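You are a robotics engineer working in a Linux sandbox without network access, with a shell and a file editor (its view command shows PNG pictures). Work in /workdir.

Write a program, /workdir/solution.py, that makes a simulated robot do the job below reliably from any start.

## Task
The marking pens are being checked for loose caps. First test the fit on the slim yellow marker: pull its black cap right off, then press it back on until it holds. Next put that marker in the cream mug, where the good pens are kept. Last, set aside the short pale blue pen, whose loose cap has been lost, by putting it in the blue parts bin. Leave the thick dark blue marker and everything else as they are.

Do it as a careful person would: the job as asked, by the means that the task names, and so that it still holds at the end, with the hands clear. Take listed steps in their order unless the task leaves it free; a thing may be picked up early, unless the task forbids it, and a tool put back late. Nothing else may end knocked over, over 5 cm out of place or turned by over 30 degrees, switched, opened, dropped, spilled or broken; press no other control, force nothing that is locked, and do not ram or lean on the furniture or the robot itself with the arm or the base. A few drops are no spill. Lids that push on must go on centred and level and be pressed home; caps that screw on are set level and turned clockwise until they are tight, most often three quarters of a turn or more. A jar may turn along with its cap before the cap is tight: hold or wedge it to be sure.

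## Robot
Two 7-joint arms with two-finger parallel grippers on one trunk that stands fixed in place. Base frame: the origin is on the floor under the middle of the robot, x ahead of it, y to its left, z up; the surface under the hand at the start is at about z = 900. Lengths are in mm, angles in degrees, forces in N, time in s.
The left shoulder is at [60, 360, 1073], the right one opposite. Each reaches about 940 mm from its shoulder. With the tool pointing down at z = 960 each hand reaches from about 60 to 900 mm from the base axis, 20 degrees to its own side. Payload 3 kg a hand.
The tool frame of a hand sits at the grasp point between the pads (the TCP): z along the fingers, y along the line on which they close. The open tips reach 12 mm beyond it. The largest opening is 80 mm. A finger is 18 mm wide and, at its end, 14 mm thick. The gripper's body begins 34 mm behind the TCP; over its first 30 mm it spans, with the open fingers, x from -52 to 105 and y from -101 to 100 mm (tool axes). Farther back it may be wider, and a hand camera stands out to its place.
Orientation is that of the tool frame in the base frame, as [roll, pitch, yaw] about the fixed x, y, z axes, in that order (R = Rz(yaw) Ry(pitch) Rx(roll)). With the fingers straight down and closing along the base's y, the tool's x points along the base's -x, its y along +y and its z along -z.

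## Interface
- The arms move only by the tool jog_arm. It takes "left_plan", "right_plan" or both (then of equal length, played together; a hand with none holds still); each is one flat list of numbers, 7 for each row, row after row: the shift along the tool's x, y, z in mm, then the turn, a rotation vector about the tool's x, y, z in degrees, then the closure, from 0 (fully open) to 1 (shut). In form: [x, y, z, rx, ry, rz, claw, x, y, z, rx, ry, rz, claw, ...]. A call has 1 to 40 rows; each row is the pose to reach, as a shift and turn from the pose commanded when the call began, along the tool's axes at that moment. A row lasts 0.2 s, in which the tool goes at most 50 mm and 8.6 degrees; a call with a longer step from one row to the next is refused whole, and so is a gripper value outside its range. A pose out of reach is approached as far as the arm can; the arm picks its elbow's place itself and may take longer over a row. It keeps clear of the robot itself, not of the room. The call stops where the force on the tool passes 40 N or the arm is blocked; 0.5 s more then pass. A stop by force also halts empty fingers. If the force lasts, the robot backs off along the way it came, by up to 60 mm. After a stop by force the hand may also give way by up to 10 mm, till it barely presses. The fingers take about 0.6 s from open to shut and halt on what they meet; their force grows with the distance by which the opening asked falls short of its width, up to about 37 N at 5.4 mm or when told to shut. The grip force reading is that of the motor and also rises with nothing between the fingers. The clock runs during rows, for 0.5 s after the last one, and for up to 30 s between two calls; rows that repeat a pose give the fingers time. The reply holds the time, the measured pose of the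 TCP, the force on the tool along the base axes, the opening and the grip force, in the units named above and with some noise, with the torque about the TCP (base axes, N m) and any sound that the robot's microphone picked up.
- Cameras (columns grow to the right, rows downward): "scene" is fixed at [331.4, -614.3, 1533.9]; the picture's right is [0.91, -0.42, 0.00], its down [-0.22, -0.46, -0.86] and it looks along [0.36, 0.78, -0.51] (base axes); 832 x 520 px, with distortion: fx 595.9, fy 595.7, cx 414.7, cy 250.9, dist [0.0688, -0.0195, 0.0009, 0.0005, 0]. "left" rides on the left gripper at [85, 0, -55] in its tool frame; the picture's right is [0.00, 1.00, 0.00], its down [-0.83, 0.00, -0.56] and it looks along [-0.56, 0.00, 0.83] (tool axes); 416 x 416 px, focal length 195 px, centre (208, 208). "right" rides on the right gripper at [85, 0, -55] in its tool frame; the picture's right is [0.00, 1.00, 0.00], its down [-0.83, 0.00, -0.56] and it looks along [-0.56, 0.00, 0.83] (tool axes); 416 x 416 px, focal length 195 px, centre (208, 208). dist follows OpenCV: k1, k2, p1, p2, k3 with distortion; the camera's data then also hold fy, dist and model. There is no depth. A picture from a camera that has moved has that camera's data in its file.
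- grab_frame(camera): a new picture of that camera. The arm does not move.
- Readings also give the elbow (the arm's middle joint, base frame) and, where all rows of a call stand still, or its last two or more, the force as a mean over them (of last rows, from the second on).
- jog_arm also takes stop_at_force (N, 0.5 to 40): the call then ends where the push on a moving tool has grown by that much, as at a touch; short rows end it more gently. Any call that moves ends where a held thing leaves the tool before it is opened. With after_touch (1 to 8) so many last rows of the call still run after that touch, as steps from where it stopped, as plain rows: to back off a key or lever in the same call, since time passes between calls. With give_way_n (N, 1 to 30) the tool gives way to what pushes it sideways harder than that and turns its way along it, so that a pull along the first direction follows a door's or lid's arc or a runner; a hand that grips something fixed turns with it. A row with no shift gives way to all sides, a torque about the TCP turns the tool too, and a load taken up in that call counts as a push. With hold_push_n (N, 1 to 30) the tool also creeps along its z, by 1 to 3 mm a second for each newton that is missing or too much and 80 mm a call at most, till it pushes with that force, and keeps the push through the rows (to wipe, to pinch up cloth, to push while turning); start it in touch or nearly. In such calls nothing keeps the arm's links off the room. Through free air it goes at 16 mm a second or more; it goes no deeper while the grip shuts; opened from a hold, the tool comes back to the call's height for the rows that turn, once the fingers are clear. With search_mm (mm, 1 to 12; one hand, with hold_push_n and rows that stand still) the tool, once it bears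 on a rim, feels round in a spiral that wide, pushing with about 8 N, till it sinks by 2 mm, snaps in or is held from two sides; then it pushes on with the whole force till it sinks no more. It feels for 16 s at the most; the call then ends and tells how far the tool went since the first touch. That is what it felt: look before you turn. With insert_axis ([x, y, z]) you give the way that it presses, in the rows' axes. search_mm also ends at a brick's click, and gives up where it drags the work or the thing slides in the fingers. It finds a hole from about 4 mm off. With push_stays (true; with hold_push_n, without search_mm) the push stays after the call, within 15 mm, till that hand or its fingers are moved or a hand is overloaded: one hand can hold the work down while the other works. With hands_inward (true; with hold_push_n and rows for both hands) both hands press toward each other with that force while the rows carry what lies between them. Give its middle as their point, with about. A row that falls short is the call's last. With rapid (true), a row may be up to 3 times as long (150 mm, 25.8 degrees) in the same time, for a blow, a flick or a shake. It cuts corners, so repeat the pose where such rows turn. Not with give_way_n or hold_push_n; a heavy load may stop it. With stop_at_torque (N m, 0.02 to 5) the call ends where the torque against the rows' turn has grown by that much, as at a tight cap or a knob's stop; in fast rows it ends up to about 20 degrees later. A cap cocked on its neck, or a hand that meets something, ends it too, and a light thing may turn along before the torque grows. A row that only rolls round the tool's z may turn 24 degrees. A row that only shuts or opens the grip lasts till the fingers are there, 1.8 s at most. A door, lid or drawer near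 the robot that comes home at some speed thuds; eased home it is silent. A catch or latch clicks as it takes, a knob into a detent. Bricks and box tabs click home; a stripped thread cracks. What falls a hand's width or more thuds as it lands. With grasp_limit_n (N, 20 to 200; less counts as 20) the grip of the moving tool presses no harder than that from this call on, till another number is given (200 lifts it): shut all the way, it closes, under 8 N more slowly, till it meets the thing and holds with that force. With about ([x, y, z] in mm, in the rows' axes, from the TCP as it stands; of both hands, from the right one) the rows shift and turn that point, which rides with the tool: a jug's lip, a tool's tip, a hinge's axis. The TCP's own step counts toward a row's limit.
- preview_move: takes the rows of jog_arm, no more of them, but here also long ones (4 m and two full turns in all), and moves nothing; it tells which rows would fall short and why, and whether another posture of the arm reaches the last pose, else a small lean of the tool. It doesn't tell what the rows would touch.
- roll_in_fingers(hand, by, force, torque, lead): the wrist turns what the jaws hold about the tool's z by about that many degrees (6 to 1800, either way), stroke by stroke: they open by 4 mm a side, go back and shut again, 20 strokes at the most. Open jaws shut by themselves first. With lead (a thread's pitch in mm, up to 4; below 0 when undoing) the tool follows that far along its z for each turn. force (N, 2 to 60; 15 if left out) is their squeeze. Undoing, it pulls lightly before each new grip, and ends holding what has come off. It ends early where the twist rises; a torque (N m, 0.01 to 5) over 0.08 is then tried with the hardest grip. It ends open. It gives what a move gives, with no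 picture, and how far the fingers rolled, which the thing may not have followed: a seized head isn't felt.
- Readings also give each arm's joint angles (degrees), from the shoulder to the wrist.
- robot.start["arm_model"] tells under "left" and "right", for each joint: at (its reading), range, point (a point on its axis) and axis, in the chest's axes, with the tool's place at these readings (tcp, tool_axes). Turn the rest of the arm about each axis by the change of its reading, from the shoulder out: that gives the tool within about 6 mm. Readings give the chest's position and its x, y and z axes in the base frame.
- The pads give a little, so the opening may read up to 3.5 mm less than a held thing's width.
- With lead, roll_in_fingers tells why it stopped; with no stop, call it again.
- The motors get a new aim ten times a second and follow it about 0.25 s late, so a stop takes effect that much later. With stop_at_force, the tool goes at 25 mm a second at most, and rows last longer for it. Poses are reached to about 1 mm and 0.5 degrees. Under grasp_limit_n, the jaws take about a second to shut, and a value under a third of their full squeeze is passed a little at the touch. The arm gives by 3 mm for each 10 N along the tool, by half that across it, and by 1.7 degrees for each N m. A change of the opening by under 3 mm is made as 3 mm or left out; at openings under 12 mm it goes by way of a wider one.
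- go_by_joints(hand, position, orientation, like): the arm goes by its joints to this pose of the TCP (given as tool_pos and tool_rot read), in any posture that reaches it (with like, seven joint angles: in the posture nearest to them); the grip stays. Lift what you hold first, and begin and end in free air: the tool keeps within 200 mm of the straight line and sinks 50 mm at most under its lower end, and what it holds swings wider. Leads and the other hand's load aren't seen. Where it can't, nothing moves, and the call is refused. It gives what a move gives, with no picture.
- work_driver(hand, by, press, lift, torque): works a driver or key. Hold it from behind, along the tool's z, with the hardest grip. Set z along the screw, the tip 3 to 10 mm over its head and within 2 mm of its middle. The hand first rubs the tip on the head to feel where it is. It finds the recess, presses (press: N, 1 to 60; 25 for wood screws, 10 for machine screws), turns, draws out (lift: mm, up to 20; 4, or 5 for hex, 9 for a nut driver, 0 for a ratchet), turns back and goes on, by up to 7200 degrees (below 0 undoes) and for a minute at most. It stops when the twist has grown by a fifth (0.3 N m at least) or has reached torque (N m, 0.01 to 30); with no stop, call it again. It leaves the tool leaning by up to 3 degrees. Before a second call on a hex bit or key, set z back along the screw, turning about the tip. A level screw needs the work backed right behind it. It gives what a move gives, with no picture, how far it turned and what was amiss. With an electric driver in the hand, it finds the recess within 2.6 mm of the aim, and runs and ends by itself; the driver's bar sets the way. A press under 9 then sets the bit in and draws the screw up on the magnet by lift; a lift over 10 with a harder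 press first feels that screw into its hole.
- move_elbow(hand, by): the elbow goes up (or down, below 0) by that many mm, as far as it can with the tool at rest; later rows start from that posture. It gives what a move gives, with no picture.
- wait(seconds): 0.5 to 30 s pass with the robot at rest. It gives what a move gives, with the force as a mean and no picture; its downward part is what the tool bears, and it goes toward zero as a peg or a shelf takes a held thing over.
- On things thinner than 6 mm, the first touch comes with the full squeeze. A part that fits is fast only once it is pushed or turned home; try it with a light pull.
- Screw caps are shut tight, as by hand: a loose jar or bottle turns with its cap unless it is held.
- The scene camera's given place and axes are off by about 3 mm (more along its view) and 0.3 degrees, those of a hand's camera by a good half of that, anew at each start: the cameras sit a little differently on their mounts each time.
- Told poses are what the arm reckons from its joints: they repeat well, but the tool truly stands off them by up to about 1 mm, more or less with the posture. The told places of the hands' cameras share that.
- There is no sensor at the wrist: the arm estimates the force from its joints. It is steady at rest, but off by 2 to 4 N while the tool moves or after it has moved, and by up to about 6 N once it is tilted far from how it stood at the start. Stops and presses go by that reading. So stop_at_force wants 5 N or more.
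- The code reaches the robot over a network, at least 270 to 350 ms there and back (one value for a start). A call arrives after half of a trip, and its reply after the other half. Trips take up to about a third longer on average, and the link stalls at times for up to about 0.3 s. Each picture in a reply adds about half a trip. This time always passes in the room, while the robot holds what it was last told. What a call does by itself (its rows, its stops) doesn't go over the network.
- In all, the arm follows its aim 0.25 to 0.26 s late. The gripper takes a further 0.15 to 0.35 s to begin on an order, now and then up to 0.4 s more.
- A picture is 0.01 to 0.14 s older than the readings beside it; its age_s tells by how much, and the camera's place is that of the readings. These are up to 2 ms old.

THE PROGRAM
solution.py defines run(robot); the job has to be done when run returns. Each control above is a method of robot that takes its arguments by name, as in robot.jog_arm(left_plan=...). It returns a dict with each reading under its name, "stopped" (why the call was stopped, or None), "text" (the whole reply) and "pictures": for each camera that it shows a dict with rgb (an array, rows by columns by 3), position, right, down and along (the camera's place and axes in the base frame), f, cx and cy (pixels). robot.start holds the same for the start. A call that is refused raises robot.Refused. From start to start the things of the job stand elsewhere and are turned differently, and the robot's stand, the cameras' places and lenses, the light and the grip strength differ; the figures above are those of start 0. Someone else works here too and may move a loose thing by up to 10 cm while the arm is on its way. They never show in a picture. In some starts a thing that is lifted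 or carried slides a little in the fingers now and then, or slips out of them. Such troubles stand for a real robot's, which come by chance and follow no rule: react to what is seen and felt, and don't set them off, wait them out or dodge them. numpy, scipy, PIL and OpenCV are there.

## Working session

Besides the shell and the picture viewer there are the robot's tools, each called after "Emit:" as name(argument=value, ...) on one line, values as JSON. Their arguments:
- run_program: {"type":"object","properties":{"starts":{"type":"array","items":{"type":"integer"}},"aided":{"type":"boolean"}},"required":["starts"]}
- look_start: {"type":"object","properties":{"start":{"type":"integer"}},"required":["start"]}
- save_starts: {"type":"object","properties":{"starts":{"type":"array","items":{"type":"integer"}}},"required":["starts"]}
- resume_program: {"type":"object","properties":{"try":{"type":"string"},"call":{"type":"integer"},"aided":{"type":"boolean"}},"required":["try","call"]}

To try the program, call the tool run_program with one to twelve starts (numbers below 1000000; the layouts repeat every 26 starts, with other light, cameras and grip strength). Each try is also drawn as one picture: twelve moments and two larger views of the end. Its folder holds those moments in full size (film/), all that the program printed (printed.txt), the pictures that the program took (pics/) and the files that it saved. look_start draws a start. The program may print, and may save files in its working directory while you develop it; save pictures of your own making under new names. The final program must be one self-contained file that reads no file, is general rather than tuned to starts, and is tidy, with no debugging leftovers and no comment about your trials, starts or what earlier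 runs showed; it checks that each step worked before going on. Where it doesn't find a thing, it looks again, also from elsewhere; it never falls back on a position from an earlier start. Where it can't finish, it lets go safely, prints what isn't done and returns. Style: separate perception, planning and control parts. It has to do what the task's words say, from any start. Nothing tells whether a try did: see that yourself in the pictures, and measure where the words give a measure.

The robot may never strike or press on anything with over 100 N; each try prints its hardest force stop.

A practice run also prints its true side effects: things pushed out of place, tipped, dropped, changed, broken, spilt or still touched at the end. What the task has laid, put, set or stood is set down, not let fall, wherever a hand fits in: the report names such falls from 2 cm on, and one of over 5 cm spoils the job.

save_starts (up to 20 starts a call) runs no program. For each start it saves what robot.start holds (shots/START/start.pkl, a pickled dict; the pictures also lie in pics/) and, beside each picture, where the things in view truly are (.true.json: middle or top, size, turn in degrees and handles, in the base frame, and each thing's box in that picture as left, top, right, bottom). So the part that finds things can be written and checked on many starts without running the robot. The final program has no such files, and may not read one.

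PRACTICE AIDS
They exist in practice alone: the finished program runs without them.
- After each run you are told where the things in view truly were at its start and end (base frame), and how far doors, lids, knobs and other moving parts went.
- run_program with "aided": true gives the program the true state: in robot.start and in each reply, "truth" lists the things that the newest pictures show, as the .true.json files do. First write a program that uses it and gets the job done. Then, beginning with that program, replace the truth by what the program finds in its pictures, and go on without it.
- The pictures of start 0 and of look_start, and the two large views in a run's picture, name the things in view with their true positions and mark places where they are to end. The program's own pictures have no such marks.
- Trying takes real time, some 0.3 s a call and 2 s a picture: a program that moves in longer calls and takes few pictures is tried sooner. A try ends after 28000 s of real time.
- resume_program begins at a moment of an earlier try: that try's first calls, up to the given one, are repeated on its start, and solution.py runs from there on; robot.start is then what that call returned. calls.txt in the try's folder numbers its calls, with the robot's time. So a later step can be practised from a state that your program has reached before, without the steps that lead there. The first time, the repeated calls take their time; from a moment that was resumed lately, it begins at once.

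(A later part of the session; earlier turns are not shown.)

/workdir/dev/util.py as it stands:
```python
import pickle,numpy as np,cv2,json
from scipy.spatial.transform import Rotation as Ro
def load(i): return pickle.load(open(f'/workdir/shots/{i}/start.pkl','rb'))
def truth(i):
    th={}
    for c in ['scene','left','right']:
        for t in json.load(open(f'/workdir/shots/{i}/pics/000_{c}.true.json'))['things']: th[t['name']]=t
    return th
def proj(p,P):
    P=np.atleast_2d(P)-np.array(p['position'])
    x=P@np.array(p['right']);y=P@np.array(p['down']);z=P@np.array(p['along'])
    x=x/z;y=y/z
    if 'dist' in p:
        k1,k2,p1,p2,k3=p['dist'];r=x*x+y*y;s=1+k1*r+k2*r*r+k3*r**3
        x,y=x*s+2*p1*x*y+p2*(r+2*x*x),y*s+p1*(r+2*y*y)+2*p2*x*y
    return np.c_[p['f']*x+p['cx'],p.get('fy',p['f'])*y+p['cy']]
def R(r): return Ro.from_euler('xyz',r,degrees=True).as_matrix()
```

View /workdir/dev/z.png

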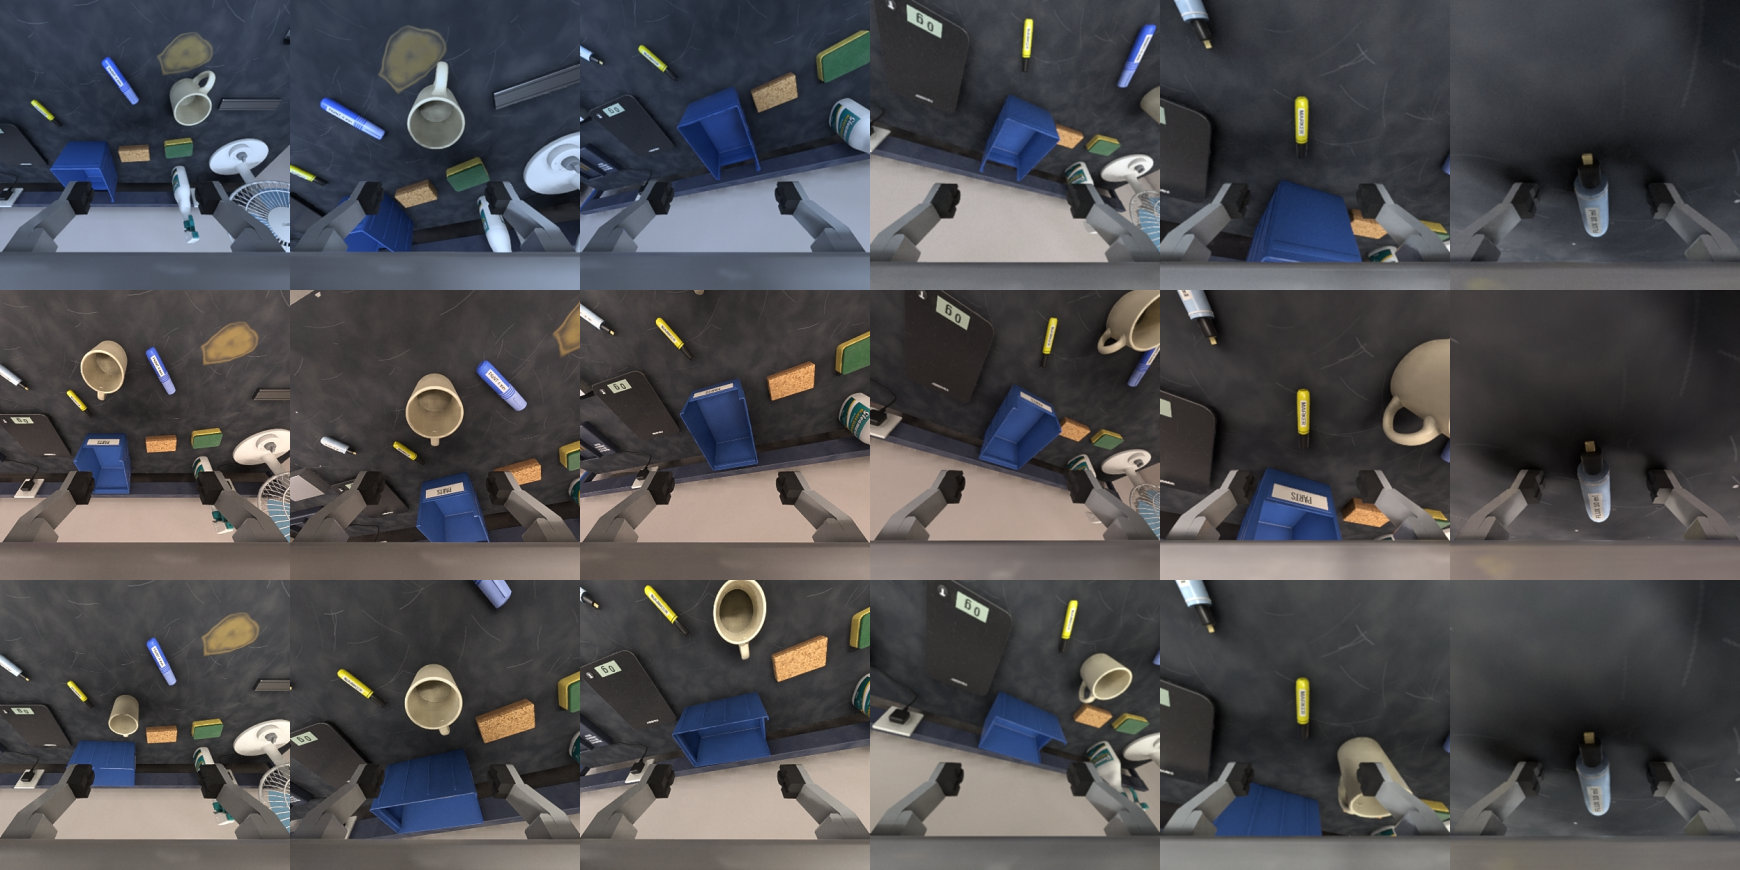

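```bash
cd /workdir; mkdir -p src; cat > src/0_head.py <<'E'
"""Test the yellow marker's cap, stand the marker in the mug, put the pale pen in the bin.

The right hand takes each pen off the bench and the left hand takes it over by one end, so
that it can be lowered end first onto the floor of the mug or the bin.

Parts: known shapes, geometry, perception, planning, control, and the job itself.
Lengths are in mm, angles in degrees and forces in N.
"""
from collections import namedtuple
from itertools import product

import cv2
import numpy as np
from scipy.ndimage import maximum_filter
from scipy.spatial.transform import Rotation

# ======================================================================================
# Known shapes
# ======================================================================================

BENCH_Z = 900.0
WORK_AREA = ((380.0, 1060.0), (-520.0, 620.0))
SHOULDER = {"left": np.array([60.0, 360.0, 1073.0]), "right": np.array([60.0, -360.0, 1073.0])}
CAMERA_IN_TOOL = np.array([85.0, 0.0, -55.0])
CAMERA_AXES_IN_TOOL = np.array([[0.0, 1.0, 0.0], [-0.829, 0.0, -0.559], [-0.559, 0.0, 0.829]])
FINGERTIP = 12.0

# A pen is described by its coloured barrel; `head` is the length of the cap or the bare nib
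# in front of it, and `grip` the range of openings at which the fingers hold the barrel.
PenKind = namedtuple("PenKind", "name colour radius barrel head grip")
MARKER = PenKind("yellow marker", "yellow", 8.5, 63.0, 32.0, (13.5, 20.5))
FLUX_PEN = PenKind("pale blue pen", "pale", 10.5, 56.0, 21.0, (18.5, 25.5))

MUG_RADIUS, MUG_RIM_Z, MUG_FLOOR_Z = 39.0, 995.0, 907.5
BIN_HALF_LENGTH, BIN_HALF_WIDTH = 117.5, 75.0
BIN_RIM_Z, BIN_LIP_Z, BIN_FLOOR_Z = 1025.0, 975.0, 903.5

# centre: middle of the barrel; axis: from the tail to the cap or nib.
Pen = namedtuple("Pen", "centre axis")
# centre: on the bench; yaw: toward the mug's handle, or from the bin's low front to its back.
Vessel = namedtuple("Vessel", "centre yaw")

# ======================================================================================
# Geometry
# ======================================================================================

UP = np.array([0.0, 0.0, 1.0])


def unit(vector):
    return np.asarray(vector, float) / np.linalg.norm(vector)


def wrap(angle):
    return (angle + 180.0) % 360.0 - 180.0


def heading(angle):
    return np.array([np.cos(np.radians(angle)), np.sin(np.radians(angle)), 0.0])


def bearing(vector):
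    return float(np.degrees(np.arctan2(vector[1], vector[0])))


def turn(axis, angle):
    return Rotation.from_euler(axis, angle, degrees=True).as_matrix()


def ramp(value, low, high):
    return np.clip((value - low) / (high - low), 0.0, 1.0)


def circle(radius, z, count=24):
    angles = np.linspace(0.0, 2 * np.pi, count, endpoint=False)
    return np.c_[radius * np.cos(angles), radius * np.sin(angles), np.full(count, z)]


def corners(low, high):
    return np.array(list(product(*zip(low, high))), float)


def climb(score, start, steps, rounds):
    """Maximise score by a pattern search whose steps are halved `rounds` times."""
    best, steps = np.array(start, float), np.array(steps, float)
    top = score(best)
    for _ in range(rounds):
        for _ in range(12):
            before = top
            for shift in np.vstack([np.diag(steps), -np.diag(steps)]):
                value = score(best + shift)
                if value > top:
                    best, top = best + shift, value
            if top == before:
                break
        steps = steps / 2
    return best, top


E
cat > src/1_perc.py <<'E'
# ======================================================================================
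# Perception
# ======================================================================================

class View:
    """One picture, undistorted and white-balanced, with a mask of what the hand leaves free."""

    def __init__(self, picture, opening=None, gains=None):
        self.position = np.array(picture["position"], float)
        self.axes = np.array([picture["right"], picture["down"], picture["along"]], float)
        self.focal = np.array([picture["f"], picture.get("fy", picture["f"])], float)
        self.middle = np.array([picture["cx"], picture["cy"]], float) - 0.5
        rgb = np.ascontiguousarray(picture["rgb"][:, :, :3])
        if "dist" in picture:
            matrix = np.array([[self.focal[0], 0, self.middle[0]],
                               [0, self.focal[1], self.middle[1]], [0, 0, 1]])
            rgb = cv2.undistort(rgb, matrix, np.array(picture["dist"], float))
        rgb = cv2.GaussianBlur(rgb.astype(np.float32), (0, 0), 0.7)
        self.free = (rgb.max(axis=2) > 0).astype(np.float32)
        if opening is not None:
            self._hide_hand(opening)
        bench = self._bench_colour(rgb)
        self.gains = bench.mean() / bench * [0.98, 1.0, 1.02] if gains is None else gains
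        self.rgb = (rgb * self.gains).astype(np.float32)
        self.value = self.rgb.max(axis=2)
        self.bench_level = float(bench.mean())
        self._maps = {}

    def _hide_hand(self, opening):
        gap = opening / 2 - 1.5
        parts = [corners((-24, -105, -50), (24, 105, -31))]
        for side in (1, -1):
            tip = corners((-11, gap, -14), (11, gap + 18, 15)) * [1, side, 1]
            root = corners((-13, gap + 9, -36), (13, gap + 34, -19)) * [1, side, 1]
            parts.append(np.vstack([tip, root]))
        for part in parts:
            seen = (part - CAMERA_IN_TOOL) @ CAMERA_AXES_IN_TOOL.T
            pixels = seen[:, :2] / seen[:, 2:] * self.focal + self.middle
            cv2.fillConvexPoly(self.free, cv2.convexHull(np.round(pixels).astype(np.int32)), 0.0)
        self.free[int(self.middle[1] + 0.77 * self.focal[1]):] = 0.0

    def _bench_colour(self, rgb):
        rows, columns = np.nonzero(self.free[::4, ::4])
        colours = rgb[::4, ::4][rows, columns]
        on_bench = in_work_area(self.on_level(np.c_[columns, rows] * 4.0, BENCH_Z))
        on_bench &= np.ptp(colours, axis=1) < 0.45 * colours.max(axis=1)
        colours = colours[on_bench] if on_bench.sum() > 200 else colours
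        level = colours.mean(axis=1)
        low, high = np.percentile(level, [15, 65])
        return np.maximum(np.median(colours[(level >= low) & (level <= high)], axis=0), 1.0)

    def project(self, points):
        seen = (np.asarray(points) - self.position) @ self.axes.T
        pixels = seen[..., :2] / np.maximum(seen[..., 2:], 1e-3) * self.focal + self.middle
        return np.clip(pixels, -3000.0, 3000.0)

    def on_level(self, pixels, z):
        rays = np.c_[(pixels - self.middle) / self.focal, np.ones(len(pixels))] @ self.axes
        return self.position + rays * ((z - self.position[2]) / np.minimum(rays[:, 2:], -1e-3))

    @staticmethod
    def sample(image, pixels):
        grid = np.ascontiguousarray(pixels, np.float32).reshape(-1, 1, 2)
        values = np.concatenate([cv2.remap(image, grid[i:i + 30000], None, cv2.INTER_LINEAR)
                                 for i in range(0, len(grid), 30000)])
        return values.reshape(pixels.shape[:-1] + image.shape[2:])

    def at(self, image, points):
        return self.sample(image, self.project(points))

    def likeness(self, colour):
        """How well each pixel fits the named colour, from 0 to 1."""
        if colour not in self._maps:
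            self._maps[colour] = self._rate(colour).astype(np.float32)
        return self._maps[colour]

    def _rate(self, colour):
        red, green, blue = np.moveaxis(self.rgb / (self.value[..., None] + 4.0), 2, 0)
        level = self.value / self.bench_level
        if colour == "yellow":
            strength = (np.minimum(red, green) - blue) * self.value
            return ramp(strength, 12, 75) * ramp(green - red, -0.2, -0.1) * ramp(green - red, 0.3, 0.2) \
                * ramp(np.minimum(red, green) - blue, 0.15, 0.3)
        if colour == "pale":
            return ramp(level, 1.3, 2.3) * ramp(red - blue, 0.25, 0.12)
        if colour == "blue":
            return ramp(blue - red, 0.28, 0.5) * ramp(green - red, 0.02, 0.1)
        return ramp(red - blue, 0.05, 0.15) * ramp(red - blue, 0.56, 0.44) \
            * ramp(red - green, 0.17, 0.11) * ramp(level, 0.8, 1.3)

    def outline_contrast(self, colour, points, reach=1.5):
        """Colour just inside the points' convex outline less that just outside, and the share seen."""
        hull = cv2.convexHull(self.project(points).astype(np.float32))[:, 0]
        ring = np.vstack([hull, hull[:1]])
        run = np.r_[0.0, np.cumsum(np.linalg.norm(np.diff(ring, axis=0), axis=1))]
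        if len(hull) < 3 or run[-1] < 8:
            return 0.0, 0.0
        stations = (np.arange(120) + 0.5) * run[-1] / 120
        side = np.minimum(np.searchsorted(run, stations) - 1, len(hull) - 1)
        along = np.diff(ring, axis=0)[side] / np.maximum(np.diff(run)[side, None], 1e-6)
        edge = ring[side] + along * (stations - run[side])[:, None]
        outward = along[:, ::-1] * [1, -1]
        pixels = edge + np.array([-1, -0.4, 0.4, 1])[:, None, None] * reach * outward
        seen = self.sample(self.free, pixels).min(axis=0)
        contrast = np.array([0.5, 0.5, -0.5, -0.5]) @ self.sample(self.likeness(colour), pixels)
        return float((contrast * seen).mean()), float(seen.mean())


def in_work_area(points):
    (x0, x1), (y0, y1) = WORK_AREA
    return (points[..., 0] > x0) & (points[..., 0] < x1) & (points[..., 1] > y0) & (points[..., 1] < y1)


def fit_outline(views, colour, shape, start, steps, reaches=(6.0, 3.0, 1.5)):
    """Move shape(parameters) until its outline lies on the colour's edge in all views.

    Returns the parameters and the mean contrast along the visible outline."""
    best, steps = np.array(start, float), np.array(steps, float)
    for reach in reaches:
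        def score(parameters):
            points = shape(parameters)
            return sum(view.outline_contrast(colour, points, reach)[0] for view in views)
        best, _ = climb(score, best, steps * reach, 3)
    contrast, seen = np.sum([view.outline_contrast(colour, shape(best), 3.0) for view in views], axis=0)
    return best, contrast / max(seen, 0.7)


# ---- pens ----

def barrel_points(kind, pen, tapered=True):
    half, radius = kind.barrel / 2, kind.radius
    tail = radius - (3.0 if tapered else 1.0)
    rings = np.vstack([circle(tail, -half), circle(radius, 6 - half), circle(radius, half)])
    side = unit(np.cross(pen.axis, [0.3, 0.2, 1.0]))
    return pen.centre + rings @ np.array([side, np.cross(pen.axis, side), pen.axis])


def lying_pen(kind, parameters):
    return Pen(np.array([parameters[0], parameters[1], BENCH_Z + kind.radius]), heading(parameters[2]))


def fit_lying_pen(view, kind, pen, tapered=True, reaches=(3.0, 1.5)):
    pixel = np.linalg.norm(pen.centre - view.position) / view.focal[0]
    best, quality = fit_outline([view], kind.colour,
                                lambda p: barrel_points(kind, lying_pen(kind, p), tapered),
                                [pen.centre[0], pen.centre[1], bearing(pen.axis)],
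                                [0.6 * pixel, 0.6 * pixel, 1.2 * pixel], reaches)
    return lying_pen(kind, best), quality


def head_evidence(view, kind, pen):
    """How much the strip ahead of the barrel, where the cap or nib is, differs from the bench."""
    across = np.cross(UP, pen.axis)
    stations = pen.centre + np.outer(kind.barrel / 2 + np.linspace(4, kind.head - 2, 14), pen.axis)
    strip = stations[:, None] + np.outer(np.linspace(-0.45, 0.45, 5) * kind.radius, across)
    beside = stations[:, None] + np.outer([-22, -18, -15, 15, 18, 22], across)
    bench = np.median(view.at(view.value, beside)) + 5.0
    difference = np.log((view.at(view.value, strip) + 5.0) / bench)
    return float((np.minimum(np.abs(difference), 0.7) * view.at(view.free, strip)).mean())


def has_pen_colours(view, kind, pen):
    """Tells the pale pen from pale parts of other things: labels, displays and lilac caps."""
    if kind.colour != "pale":
        return True
    grid = np.array(list(product(np.linspace(-1, 1, 15), np.linspace(-1, 1, 7))))
    axes = np.array([pen.axis, np.cross(UP, pen.axis)])
    body = pen.centre + (grid * [0.45 * kind.barrel, 0.7 * kind.radius]) @ axes
    around = pen.centre + (grid * [0.5 * kind.barrel + 14, kind.radius + 8]) @ axes
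    red, green, blue = view.at(view.rgb, body).mean(axis=0)
    return (green - blue < 0.035 * green and blue - green < 0.16 * blue
            and view.at(view.likeness("blue"), around).mean() < 0.08)


def find_pens(view, kind):
    """Pens of this kind that lie on the bench, as (quality, pen), the best first."""
    mask = ((view.likeness(kind.colour) > 0.5) & (view.free > 0.5)).astype(np.uint8)
    mask = cv2.morphologyEx(mask, cv2.MORPH_CLOSE, np.ones((5, 5), np.uint8))
    found = []
    for contour in cv2.findContours(mask, cv2.RETR_EXTERNAL, cv2.CHAIN_APPROX_NONE)[0]:
        if len(contour) < 14:
            continue
        outline = view.on_level(contour[:, 0].astype(float), BENCH_Z + kind.radius)
        middle, size, angle = cv2.minAreaRect(outline[:, :2].astype(np.float32))
        if not (in_work_area(np.array(middle)) and 0.7 < max(size) / kind.barrel < 1.6
                and 0.8 < min(size) / kind.radius < 3.8):
            continue
        guess = lying_pen(kind, [*middle, angle if size[0] > size[1] else angle + 90])
        pen, _ = fit_lying_pen(view, kind, guess, tapered=False)
        reverse = Pen(pen.centre, -pen.axis)
        if head_evidence(view, kind, reverse) > head_evidence(view, kind, pen):
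            pen = reverse
        pen, quality = fit_lying_pen(view, kind, pen, reaches=(1.5,))
        if quality > 0.4 and has_pen_colours(view, kind, pen):
            found.append((quality, pen))
    return sorted(found, key=lambda item: -item[0])


def locate_pen(views, kind):
    """Places of the pen that the views suggest, ordered by how well all of them agree."""
    sightings = [item for view in views for item in find_pens(view, kind)]

    def support(item):
        return item[0] + sum(quality for quality, other in sightings
                             if np.linalg.norm(other.centre - item[1].centre) < 15)
    places = []
    for _, pen in sorted(sightings, key=support, reverse=True):
        if all(np.linalg.norm(pen.centre - other.centre) > 25 for other in places):
            places.append(pen)
    return places


# ---- mug and bin ----

MUG_SHAPE = np.vstack([circle(MUG_RADIUS, MUG_RIM_Z, 36), circle(MUG_RADIUS - 1.5, BENCH_Z + 8, 36),
                       circle(MUG_RADIUS - 5, BENCH_Z, 36)])
MUG_HANDLE = np.array([[52, 0, 979], [62, 0, 976], [69, 0, 967], [72, 0, 955], [69, 0, 943],
                       [62, 0, 934], [52, 0, 929]], float)
BIN_SHAPE = np.vstack([corners((-half_length + cut, -half_width + 4 - cut, z), (half_length - cut, half_width - 4 + cut, z))
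                       for half_length, half_width, z in ((BIN_HALF_LENGTH, BIN_HALF_WIDTH, BIN_RIM_Z),
                                                          (BIN_HALF_LENGTH - 4, BIN_HALF_WIDTH - 4, BENCH_Z))
                       for cut in (0, 4)])


def placed(points, vessel):
    return points @ turn("z", vessel.yaw).T + [vessel.centre[0], vessel.centre[1], 0.0]


def vessel_at(x, y, yaw=0.0):
    return Vessel(np.array([x, y, BENCH_Z]), float(yaw))


def filled_places(views, colour, radius, top, count):
    """Places on the bench where an upright cylinder would have this colour in most views."""
    x, y = np.meshgrid(np.arange(*WORK_AREA[0], 10.0), np.arange(*WORK_AREA[1], 10.0), indexing="ij")
    inside = np.vstack([circle(radius, z, 7) for z in np.linspace(BENCH_Z + 12, top - 8, 3)])
    points = np.stack([x, y, 0 * x], axis=-1)[:, :, None] + inside
    votes = np.zeros(x.shape)
    for view in views:
        seen = view.at(view.free, points)
        filled = (view.at(view.likeness(colour), points) * seen + 0.35 * (1 - seen)).mean(axis=2)
        votes += np.log(filled + 0.08)
    peaks = np.argwhere(votes == maximum_filter(votes, 7))
    peaks = sorted(map(tuple, peaks), key=lambda peak: -votes[peak])[:count]
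    return [(x[peak], y[peak]) for peak in peaks]


def handle_yaw(views, centre):
    def evidence(yaw):
        total = 0.0
        for view in views:
            body = cv2.convexHull(view.project(placed(MUG_SHAPE, Vessel(centre, 0))).astype(np.float32))
            pixels = view.project(placed(MUG_HANDLE, Vessel(centre, yaw)))
            clear = [cv2.pointPolygonTest(body, (float(u), float(v)), True) < -1.5 for u, v in pixels]
            match = view.sample(view.likeness("cream"), pixels) * \
                ramp(view.sample(view.value, pixels) / view.bench_level, 1.3, 1.9)
            total += ((match - 0.5) * view.sample(view.free, pixels) * clear).sum()
        return total
    return float(max(np.arange(-180, 180, 4.0), key=evidence))


def fit_mug(views, centre, reaches=(6.0, 3.0, 1.5)):
    best, quality = fit_outline(views, "cream", lambda p: MUG_SHAPE + [p[0], p[1], 0.0],
                                centre[:2], [1.5, 1.5], reaches)
    return np.array([best[0], best[1], BENCH_Z]), quality


def find_mug(views):
    fits = [fit_mug(views, place) for place in filled_places(views, "cream", 28, MUG_RIM_Z, 6)]
    centre, quality = max(fits, key=lambda fit: fit[1])
    return Vessel(centre, handle_yaw(views, centre)) if quality > 0.3 else None


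def bin_faces():
    length, width = BIN_HALF_LENGTH - 2, BIN_HALF_WIDTH - 2
    return [corners((-length, side, BENCH_Z), (length, side, BIN_RIM_Z)) for side in (-width, width)] + [
        corners((length, -width, BENCH_Z), (length, width, BIN_RIM_Z)),
        corners((-length, -width, BENCH_Z), (-length, width, BIN_LIP_Z)),
        corners((-length, -width, BENCH_Z), (length, width, BENCH_Z))]


def front_evidence(view, vessel):
    """How well the picture agrees with this end being the low, labelled front."""
    def paint(image, points, value):
        pixels = np.round(view.project(placed(points, vessel))).astype(np.int32)
        cv2.fillConvexPoly(image, cv2.convexHull(pixels), value)
    gaps = np.zeros(view.free.shape, np.float32)
    paint(gaps, BIN_SHAPE, 1.0)
    gaps = cv2.erode(gaps, np.ones((5, 5), np.uint8))
    for face in bin_faces():
        paint(gaps, face, 0.0)
    if (view.position - vessel.centre) @ heading(vessel.yaw) < -BIN_HALF_LENGTH:
        paint(gaps, corners((-116, -45, 938), (-116, 45, 962)), 1.0)
    return float((gaps * view.free * (0.5 - view.likeness("blue"))).sum())


def fit_bin(views, start, reaches=(6.0, 3.0, 1.5)):
    best, quality = fit_outline(views, "blue", lambda p: placed(BIN_SHAPE, vessel_at(*p)),
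                                start, [1.5, 1.5, 1.0], reaches)
    return vessel_at(*best), quality


def orient_bin(views, vessel):
    return max((vessel, Vessel(vessel.centre, wrap(vessel.yaw + 180))),
               key=lambda option: sum(front_evidence(view, option) for view in views))


def find_bin(views):
    fits = [fit_bin(views, (x, y, yaw), (14.0, 6.0))
            for x, y in filled_places(views, "blue", 55, BIN_RIM_Z, 2) for yaw in (0, 45, 90, 135)]
    vessel, _ = max(fits, key=lambda fit: fit[1])
    vessel, quality = fit_bin(views, (*vessel.centre[:2], vessel.yaw))
    return orient_bin(views, vessel) if quality > 0.3 else None


E
cat > dev/ld.py <<'E'
import sys,time,glob;sys.path.insert(0,'/workdir/dev')
from util import load,truth,pickle,json
exec(''.join(open(f).read() for f in sorted(glob.glob('/workdir/src/*.py'))))
cv2.setNumThreads(1)
np.set_printoptions(precision=1,suppress=True,linewidth=170)
def sviews(i):
    d=load(i);return {c:View(p,None if c=='scene' else d[c+'_grip_width']) for c,p in d['pictures'].items()}
def tmug(T):
    m=T['mug'];return np.array(m['centre'])-18.5*heading(m['yaw']),m['yaw']
def tbin(T):
    b=T['parts bin'];return np.array(b['centre']),b['yaw']+90
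def perr(pen,kind,T):
    t=T['bullet marker' if kind is MARKER else 'flux pen'];d=pen.centre-t['centre']
    return np.array([d@pen.axis,d@np.cross(UP,pen.axis),bearing(pen.axis)])
E
cat > dev/t1.py <<'E'
from ld import *
for i in map(int,sys.argv[1:]):
    t0=time.time();V=sviews(i);T=truth(i);vs=list(V.values());s=f'{i:2d} '
    for k in (MARKER,FLUX_PEN):
        pl=locate_pen(vs,k);s+=f'{k.colour[0]}{len(pl)}({"".join(str(len(find_pens(v,k))) for v in vs)}) {perr(pl[0],k,T).round() if pl else None} '
    m=find_mug(vs);c,y=tmug(T);s+=f'mug {(m.centre-c)[:2].round()} {wrap(m.yaw-y):.0f} q{fit_mug(vs,m.centre,())[1]:.2f} ' if m else 'NOMUG '
    b=find_bin(vs);c,y=tbin(T);s+=f'bin {(b.centre-c)[:2].round()} {wrap(b.yaw-y):.0f} q{fit_bin(vs,(*b.centre[:2],b.yaw),())[1]:.2f}' if b else 'NOBIN'
    print(s.replace('. ',' ').replace('.]',']'),f'{time.time()-t0:.1f}s',flush=True)
E
cd dev; export OMP_NUM_THREADS=1; (python3 t1.py $(seq 0 12) > o1.txt 2>&1 &); python3 t1.py $(seq 13 25) > o2.txt 2>&1; sleep 6; cat o1.txt o2.txt
```

```text
 0 y2(112) [-10  -0  19] p1(111) [-17   4  34] mug [-2 -3] -9 q0.69 bin [-0 -3] 0 q0.73 4.2s
 1 y2(112) [-14   3  23] p1(111) [-12   1  33] mug [-1 -4] -1 q0.59 bin [ 0 -4] 1 q0.67 3.0s
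 2 y2(112) [-16  -2  22] p1(111) [-9 -8 34] mug [ 2 -5] 0 q0.53 bin [ 1 -5] 0 q0.61 3.1s
 3 y2(112) [-11   1  19] p3(122) [-15   1  34] mug [-2 -4] -2 q0.63 bin [ 2 -3] 0 q0.79 3.4s
 4 y2(112) [-15   1  22] p1(110) [-10  -8  34] mug [ 4 -2] -7 q0.58 bin [ 6 -8] -0 q0.49 3.7s
 5 y3(212) [-17   5  25] p1(110) [-10   0  33] mug [-6  0] 2 q0.57 bin [-4  2] 1 q0.77 3.1s
 6 y2(212) [-13   3  24] p1(111) [-9 -0 34] mug [-2 -1] -2 q0.57 bin [ 0 -0] -0 q0.67 3.6s
 7 y2(112) [-12   4  22] p1(111) [-12  -2  34] mug [ 4 -1] -1 q0.54 bin [ 1 -0] -0 q0.79 2.7s
 8 y2(112) [-11   6  23] p1(110) [-6 -6 34] mug [ 2 -0] -1 q0.60 bin [ 6 -4] 0 q0.67 3.0s
 9 y1(111) [-9  6 23] p2(112) [-12   4  33] mug [6 9] -1 q0.49 bin [3 6] 1 q0.69 3.3s
10 y2(112) [-11   1  24] p1(111) [-12   2  34] mug [ 1 -3] -1 q0.54 bin [ 3 -5] 0 q0.75 4.0s
11 y3(122) [-19  12  23] p2(120) [-10   3  34] mug [-7  4] -1 q0.52 bin [0 5] 0 q0.55 3.5s
12 y2(112) [-13   2  22] p1(110) [-12  -1  34] mug [-2  5] 0 q0.58 bin [-1  2] 1 q0.71 3.4s
13 y2(112) [-12   1  19] p1(111) [-15  -4  34] mug [-2 -3] 0 q0.61 bin [-1 -6] -0 q0.66 4.0s
14 y1(111) [-15   4  27] p2(111) [-11   1  34] mug [-0 -5] 2 q0.62 bin [ 1 -2] 0 q0.78 3.4s
15 y2(112) [-13   0  23] p3(221) [-11  -4  32] mug [-5 -5] 0 q0.59 bin [ 2 -2] 1 q0.56 4.0s
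16 y2(121) [-15  -2  25] p1(111) [-8 -2 34] mug [ 0 -1] 1 q0.62 bin [ 1 -5] -1 q0.60 3.9s
17 y2(112) [-18  -6  25] p1(010) [ 227 -388   18] mug [-1 -2] -65 q0.47 bin [ 4 -0] 0 q0.56 2.7s
18 y2(112) [-14   2  25] p1(110) [-7 -2 34] mug [-1  2] -3 q0.65 bin [ 2 -1] 0 q0.86 2.7s
19 y2(112) [-10   4  21] p1(111) [-8 -0 33] mug [ 3 -1] -4 q0.61 bin [ 4 -0] -0 q0.79 2.4s
20 y1(111) [-13   1  24] p2(121) [-11  -1  34] mug [-3  2] 1 q0.64 bin [-6  2] 0 q0.70 2.4s
21 y2(112) [-8  2 22] p2(121) [-7 -2 33] mug [5 5] -4 q0.59 bin [4 4] -1 q0.69 3.6s
22 y3(122) [-9  1 21] p1(111) [-9 -2 33] mug [ 3 -2] -8 q0.59 bin [ 3 -3] 0 q0.71 3.4s
23 y2(112) [-13  -5  25] p1(110) [-10   4  34] mug [-2  2] -2 q0.69 bin [ 2 -7] -0 q0.61 3.7s
24 y2(112) [-9  0 22] p1(110) [-10   3  34] mug [-1 -3] -1 q0.54 bin [-0 -1] 2 q0.57 3.1s
25 y2(112) [-8 -2 16] p1(110) [-10   3  34] mug [-2  2] -6 q0.66 bin [ 3 -2] 0 q0.69 4.2s
```

```bash
cd /workdir/dev; cat >> ld.py <<'E'
def rviews(run):
    i=int(run.split('start')[1]);G={}
    for c in('scene','left','right'):
        p=json.load(open(f'/workdir/runs/{run}/pics/000_{c}.json'));p['rgb']=cv2.imread(f'/workdir/runs/{run}/pics/000_{c}.png')[:,:,::-1]
        G[c]=View(p,None if c=='scene' else 80).gains
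    out=[]
    for f in sorted(glob.glob(f'/workdir/runs/{run}/p*.pkl')):
        d=pickle.load(open(f,'rb'));c=f.split('_')[-1][:-4]
        v=View(d['pic'],None if c=='scene' else d['state'][c+'_grip_width'],G[c]);v.T=dict(truth(i%26));v.T.update({t['name']:t for t in d['truth'] or []});v.name=f.split('/')[-1][:-4];v.state=d['state'];out.append(v)
    return out
E
cat > t2.py <<'E'
import ld
from ld import *
rows=[]
def spy(view,kind,pen):
    if kind.colour=='pale':
        grid = np.array(list(product(np.linspace(-1, 1, 15), np.linspace(-1, 1, 7))))
        axes = np.array([pen.axis, np.cross(UP, pen.axis)])
        body = pen.centre + (grid * [0.45 * kind.barrel, 0.7 * kind.radius]) @ axes
        around = pen.centre + (grid * [0.5 * kind.barrel + 14, kind.radius + 8]) @ axes
        r,g,b=view.at(view.rgb,body).mean(0);ex=[view.at(view.likeness('blue'),around).mean()]
    else: r=g=b=1;ex=[0]
    T=view.T;ok=np.linalg.norm(perr(pen,kind,T)[:2])<30
    q=fit_lying_pen(view,kind,pen,reaches=())[1]
    off=np.array(T['parts bin']['centre'])*0;off[:2]=np.array(T['paint marker']['centre'][:2])-[567,249]
    rows.append((kind.colour,ok,100*(g-b)/g,100*(b-r)/b,100*ex[0],100*q,100*head_evidence(view,kind,pen),100*head_evidence(view,kind,Pen(pen.centre,-pen.axis)),(pen.centre-off)[:2].round()));return True
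ld.has_pen_colours=spy
vs=[]
for i in range(26):
    for v in sviews(i).values(): v.T=truth(i);vs.append(v)
for r in glob.glob('../runs/007*'): vs+=rviews(r.split('/')[-1])
for v in vs:
    for k in(MARKER,FLUX_PEN):find_pens(v,k)
for col in('yellow','pale'):
    a=np.array([r[2:8] for r in rows if r[0]==col and r[1]]);print(col,len(a),'g-b b-r blue q head tail');print(np.percentile(a,[0,2,10,50,90,98,100],axis=0))
    G={}
    for r in rows:
        if r[0]==col and not r[1]:G.setdefault(tuple((r[8]/60).round()*60),[]).append(r[2:8])
    for k,v in G.items():print('  false',np.array(k),len(v),np.min(v,0),np.max(v,0))
E
python3 t2.py
```

```text
yellow 152 g-b b-r blue q head tail
[[ 0.   0.   0.  40.6  5.5  0.2]
 [ 0.   0.   0.  53.5 16.7  2.6]
 [ 0.   0.   0.  62.  21.3  3.4]
 [ 0.   0.   0.  72.9 32.   5.8]
 [ 0.   0.   0.  82.6 46.3  9.5]
 [ 0.   0.   0.  84.6 55.7 11.8]
 [ 0.   0.   0.  91.  60.4 20.4]]
  false [780. 420.] 36 [ 0.   0.   0.  40.6 12.   7.3] [ 0.   0.   0.  79.4 68.1 40.5]
  false [840. 360.] 1 [ 0.   0.   0.  40.9 57.9 12.9] [ 0.   0.   0.  40.9 57.9 12.9]
  false [840. 420.] 1 [ 0.   0.   0.  41.5 61.8 12.4] [ 0.   0.   0.  41.5 61.8 12.4]
  false [780. 480.] 1 [ 0.   0.   0.  49.3  8.4  4.2] [ 0.   0.   0.  49.3  8.4  4.2]
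  false [780. 360.] 1 [ 0.   0.   0.  41.6 19.8  4.4] [ 0.   0.   0.  41.6 19.8  4.4]
pale 127 g-b b-r blue q head tail
[[-7.9 -3.8  0.  43.5  4.8  0. ]
 [-7.3 -2.3  0.  47.  18.1  0. ]
 [-5.5  3.5  0.  58.  28.   2.4]
 [-2.   7.9  0.  92.1 33.9  5.5]
 [ 0.5 11.3  0.  97.9 41.3 12. ]
 [ 3.7 14.6  0.  98.8 47.9 30. ]
 [ 4.  15.   0.2 99.6 49.7 39.3]]
  false [ 660. -300.] 3 [ 0.5 -6.3  0.  42.   5.8  0. ] [ 5.3 -2.   0.  54.7 70.  50.2]
  false [ 720. -180.] 124 [  2.3 -11.1   0.   45.7   1.4   0. ] [14.9  0.3  0.  92.5 48.6 21.9]
  false [ 900. -420.] 9 [-4.6  2.8  0.  40.8 10.   0. ] [-1.5  5.6  0.  60.  20.6 11.2]
  false [ 480. -540.] 1 [11.5 -9.   0.  46.4  5.2  0. ] [11.5 -9.   0.  46.4  5.2  0. ]
  false [540. 240.] 5 [-27.2  24.4  10.2  44.9   5.6   0. ] [-20.7  30.   25.5  72.1  54.7  13.4]
  false [720. 360.] 1 [ 12.1 -12.1   0.   46.3  61.8  15.3] [ 12.1 -12.1   0.   46.3  61.8  15.3]
  false [ 780. -420.] 1 [-7.7 11.   0.  41.  25.9  2.3] [-7.7 11.   0.  41.  25.9  2.3]
  false [540. 180.] 1 [ 13.4 -15.4   0.   40.2  45.2  18.6] [ 13.4 -15.4   0.   40.2  45.2  18.6]
  false [1020. -240.] 1 [ 4.5 -6.4  0.  57.9 29.4 15.1] [ 4.5 -6.4  0.  57.9 29.4 15.1]
  false [960. 420.] 1 [ 2.9 33.6 15.6 43.2 38.1  5.2] [ 2.9 33.6 15.6 43.2 38.1  5.2]
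  false [840. 420.] 5 [25.2 -4.1  0.  47.5 55.8 26.1] [33.8  1.9  0.  61.9 70.  70. ]
  false [840. 180.] 1 [  9.2 -12.7  20.7  60.1  48.2   0. ] [  9.2 -12.7  20.7  60.1  48.2   0. ]
  false [600. 240.] 2 [-37.8  32.2   6.9  59.5  18.5   2.6] [-32.7  36.4  15.6  83.3  27.7   3. ]
  false [1080.  540.] 1 [ 1.7 25.1  7.  45.6 70.   1.2] [ 1.7 25.1  7.  45.6 70.   1.2]
  false [600. 300.] 1 [-30.1  30.3   1.5  41.9   6.7   0. ] [-30.1  30.3   1.5  41.9   6.7   0. ]
  false [ 720. -300.] 1 [ 3.1 -3.7  0.  50.8 22.8  0. ] [ 3.1 -3.7  0.  50.8 22.8  0. ]
```

```bash
cd /workdir/dev; python3 - <<'E'
s=open('../src/1_perc.py').read()
a=s.index('def has_pen_colours');b=s.index('def find_pens')
s=s[:a]+'''def colour_match(view, kind, pen):
    """From 0 to 1; low for look-alikes such as a sponge's side, a display, a label or a lilac cap."""
    grid = np.array(list(product(np.linspace(-1, 1, 15), np.linspace(-1, 1, 7))))
    axes = np.array([pen.axis, np.cross(UP, pen.axis)])
    around = pen.centre + (grid * [0.5 * kind.barrel + 14, kind.radius + 10]) @ axes
    if kind.colour == "yellow":
        return float(ramp(view.at(view.likeness("green"), around).mean(), 0.1, 0.03))
    body = pen.centre + (grid * [0.45 * kind.barrel, 0.7 * kind.radius]) @ axes
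    red, green, blue = view.at(view.rgb, body).mean(axis=0)
    bluish = (2 * blue - red - green) / blue
    tip = pen.centre + np.outer(kind.barrel / 2 + np.linspace(0.55, 1.1, 8) * kind.head, pen.axis)
    tip_colours = view.at(view.rgb, tip)
    brass = (tip_colours[:, 0] - tip_colours[:, 2]).max() / view.bench_level
    return float(max(ramp(bluish, -0.05, 0.05), ramp(brass, 0.15, 0.4) * ramp(bluish, -0.14, -0.08))
                 * ramp(bluish, 0.45, 0.3) * ramp(view.at(view.likeness("blue"), around).mean(), 0.14, 0.06))


'''+s[b:]
s=s.replace('''        if quality > 0.4 and has_pen_colours(view, kind, pen):
''','''        quality *= colour_match(view, kind, pen)
        if quality > 0.35:
''')
s=s.replace('''        if colour == "blue":
''','''        if colour == "green":
            return ramp(green - red, 0.12, 0.22) * ramp(green - blue, 0.08, 0.16) * ramp(level, 0.5, 0.8)
        if colour == "blue":
''')
open('../src/1_perc.py','w').write(s)
E
cat > t3.py <<'E'
from ld import *
vs=[]
for i in range(26):
    for c,v in sviews(i).items(): v.T=truth(i);v.name=f's{i}{c}';vs.append(v)
R={r[-2:]:rviews(r.split('/')[-1]) for r in sorted(glob.glob('../runs/007*'))}
for k in(MARKER,FLUX_PEN):
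    n=0;F=[]
    for v in vs+sum(R.values(),[]):
        for q,p in find_pens(v,k):
            if np.linalg.norm(perr(p,k,v.T)[:2])<30:n+=1
            else:F.append((v.name,round(float(q),2),p.centre[:2].round().tolist()))
    print(k.name,n,F)
f=lambda a:str(np.round(a,1)).replace('. ',' ').replace('.]',']')
for r,V in R.items():
    s=r+' '
    for v,k in[(V[6],MARKER),(V[7],FLUX_PEN),(V[8],FLUX_PEN),(V[9],FLUX_PEN)]:
        p=find_pens(v,k);s+=(f(perr(p[0][1],k,v.T))+f'{p[0][0]:.1f} ' if p else 'None ')
    T=V[0].T;c,y=tmug(T)
    m=find_mug(V[:3]);s+=f'| mug {f((m.centre-c)[:2])}{wrap(m.yaw-y):.0f} '
    m,q=fit_mug([V[3]],m.centre);s+=f'{f((m-c)[:2])}{q:.1f} '
    c,y=tbin(T);b=find_bin(V[:3]);s+=f'| bin {f(np.r_[(b.centre-c)[:2],wrap(b.yaw-y)])} '
    for w in([V[4]],[V[5]],V[4:6]):
        b2,q=fit_bin(w,(*b.centre[:2],b.yaw));b2=orient_bin(w,b2);s+=f(np.r_[(b2.centre-c)[:2],wrap(b2.yaw-y)])
    print(s)
E
python3 t3.py
```

```text
yellow marker 153 [('s5scene', 0.41, [747.0, 445.0]), ('p02_right', 0.39, [859.0, 444.0])]
pale blue pen 129 [('s3right', 0.42, [857.0, -475.0]), ('s9left', 0.43, [922.0, -494.0]), ('s11right', 0.44, [864.0, -472.0]), ('s14right', 0.37, [914.0, -437.0]), ('s14left', 0.6, [920.0, -447.0]), ('s15scene', 0.41, [854.0, -439.0]), ('s15right', 0.5, [969.0, -425.0]), ('s17right', 0.38, [867.0, -479.0]), ('s20right', 0.53, [910.0, -376.0]), ('s21right', 0.53, [966.0, -383.0]), ('p05_left', 0.43, [1055.0, 512.0]), ('p02_right', 0.49, [972.0, -434.0])]
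10 [-13.8   1.5  24.7]0.9 [-11.2   1.6  33.7]1.0 [-14.4  -0.2  32.9]0.6 [-18.8  -0.1  33.7]0.4 | mug [ 1.3 -3.4]-1 [-0.9  1.1]0.7 | bin [ 3.6 -4.6 -0.1] [ 1.9  1  -0.1][-1.5 -1.2  0.2][ 0.8  0.4 -0.1]
11 [-13.1   3.2  24.6]0.8 [-10.7   3.3  33.6]1.0 [-18.2  -1.7  33.2]0.6 [-21.6  -1.6  33.9]0.4 | mug [-7.8  3.7]-1 [0.1 2.6]0.7 | bin [-0.1  4.1 -0.2] [-0.1  0.2  0.5][-1.8  0.8  0.1][-0.6  0.8  0.1]
13 [-14.5  -0.5  25.6]0.6 [-11.2  -1.5  33.4]0.9 [-17.1  -0.6  32.9]0.7 [-25.3  -0.9  32.8]0.5 | mug [-5.7 -3 ]12 [-2.8  3.7]0.5 | bin [ 0.2 -5.2 -1 ] [ 0.8 -3  -0.2][ 1.4 -4.7  0.5][ 0.8 -4.1  0.5]
15 [-12.8   0   24.8]0.8 [-10.1   0.4  33.8]1.0 [-14.1   0.6  33 ]0.7 [-19.6   0.7  33.6]0.5 | mug [-5.4 -4.9]0 [-2.5 -3.7]0.6 | bin [-0.8 -2.8 -1.1] [ 0.4 -2.2  0 ][ 0.9 -1.6  0 ][ 0.4 -1.6  0.4]
17 [-11.1   0.4  25.3]0.8 [-8.4 -0.2 34 ]1.0 [-11.6  -0.1  33.3]0.6 [  23.1    0.2 -147.7]0.4 | mug [-1  -1.6]-69 [4.1 1.8]0.5 | bin [3.1 0.1 0.5] [ 4.2 -1   0.1][ 5.4 -0.4  0.1][ 4.8 -1   0.5]
t2 [-13.1  -1.6  24.9]0.8 [-11   -1.4  33.7]1.0 [-15.8  -1.7  33.1]0.7 [-21.8  -1.5  34 ]0.5 | mug [-0.1 -4.3]0 [-1.8  0.2]0.6 | bin [-0.4 -4.9 -0.2] [-1.5 -2.1  0.1][ 1.3 -3.8  0.5][-0.4 -2.1  0.1]
20 [-11.9  -0   24.7]0.8 [-9.4  0.2 33.6]1.0 [-15.9  -0.7  33.1]0.6 [-22.6  -0.7  33.6]0.5 | mug [-1.5  0.7]5 [-2.6  0.1]0.6 | bin [-6.2  2.2 -0.5] [ 0.5 -1.2 -0.1][-0.1 -1.8  0.2][-0.1 -1.2  0.2]
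21 [-12.1   1.2  24.6]0.8 [-9.6  1.1 33.8]1.0 [-18.7   1.3  33.8]0.7 [-23.7   1.5  33.5]0.5 | mug [4.5 7.7]0 [4  0.4]0.5 | bin [ 4.2  5.2 -0.9] [ 3.1  0.7 -0.5][ 2.6  2.9 -0.1][ 3.1  1.2 -0.1]
t8 [-15.7  -1.6  23.9]0.8 [-12.9  -1   33.1]0.9 [-18.5   0.8  32.5]0.6 [-24.6   0.8  32.9]0.5 | mug [2.5 0.3]-1 [-0.9  0.3]0.7 | bin [ 7.2 -4.2  0.6] [0.5 4.8 0.6][-1.2 -5.9 -0.1][ 1.1 -0.2 -1.2]
t9 [-17.3   1.5  24.5]0.8 [-13.7   1.3  33.2]1.0 [-23.2  -3.6  33.8]0.5 None | mug [6.5 7.5]-1 [1.4 0.7]0.5 | bin [3.3 6.8 1 ] [1.6 4.6 0.6][-2.3 -1.6 -0.1][ 1.1  1.8 -1.2]
```

```bash
cd /workdir/dev; cat > t4.py <<'E'
from ld import *
V=rviews('007_start9');W=rviews('007_start8')
g=lambda im:(255*np.clip(im/255,0,1)**.7).astype(np.uint8)[:,:,::-1]
z=lambda im,s:cv2.resize(im,None,fx=s,fy=s,interpolation=cv2.INTER_CUBIC)
a=np.hstack([z(g(v.rgb)[230:380,20:170],3) for v in (V[4],V[9],W[4])])
b=[]
for v in (W[8],W[9],V[9]):
    im=g(v.rgb).copy();im[v.free<.5]//=2
    b.append(z(im[170:370,108:308],2.25))
cv2.imwrite('z.png',np.vstack([a,np.hstack(b)]))
E
python3 t4.py
```

```text
(no output)
```

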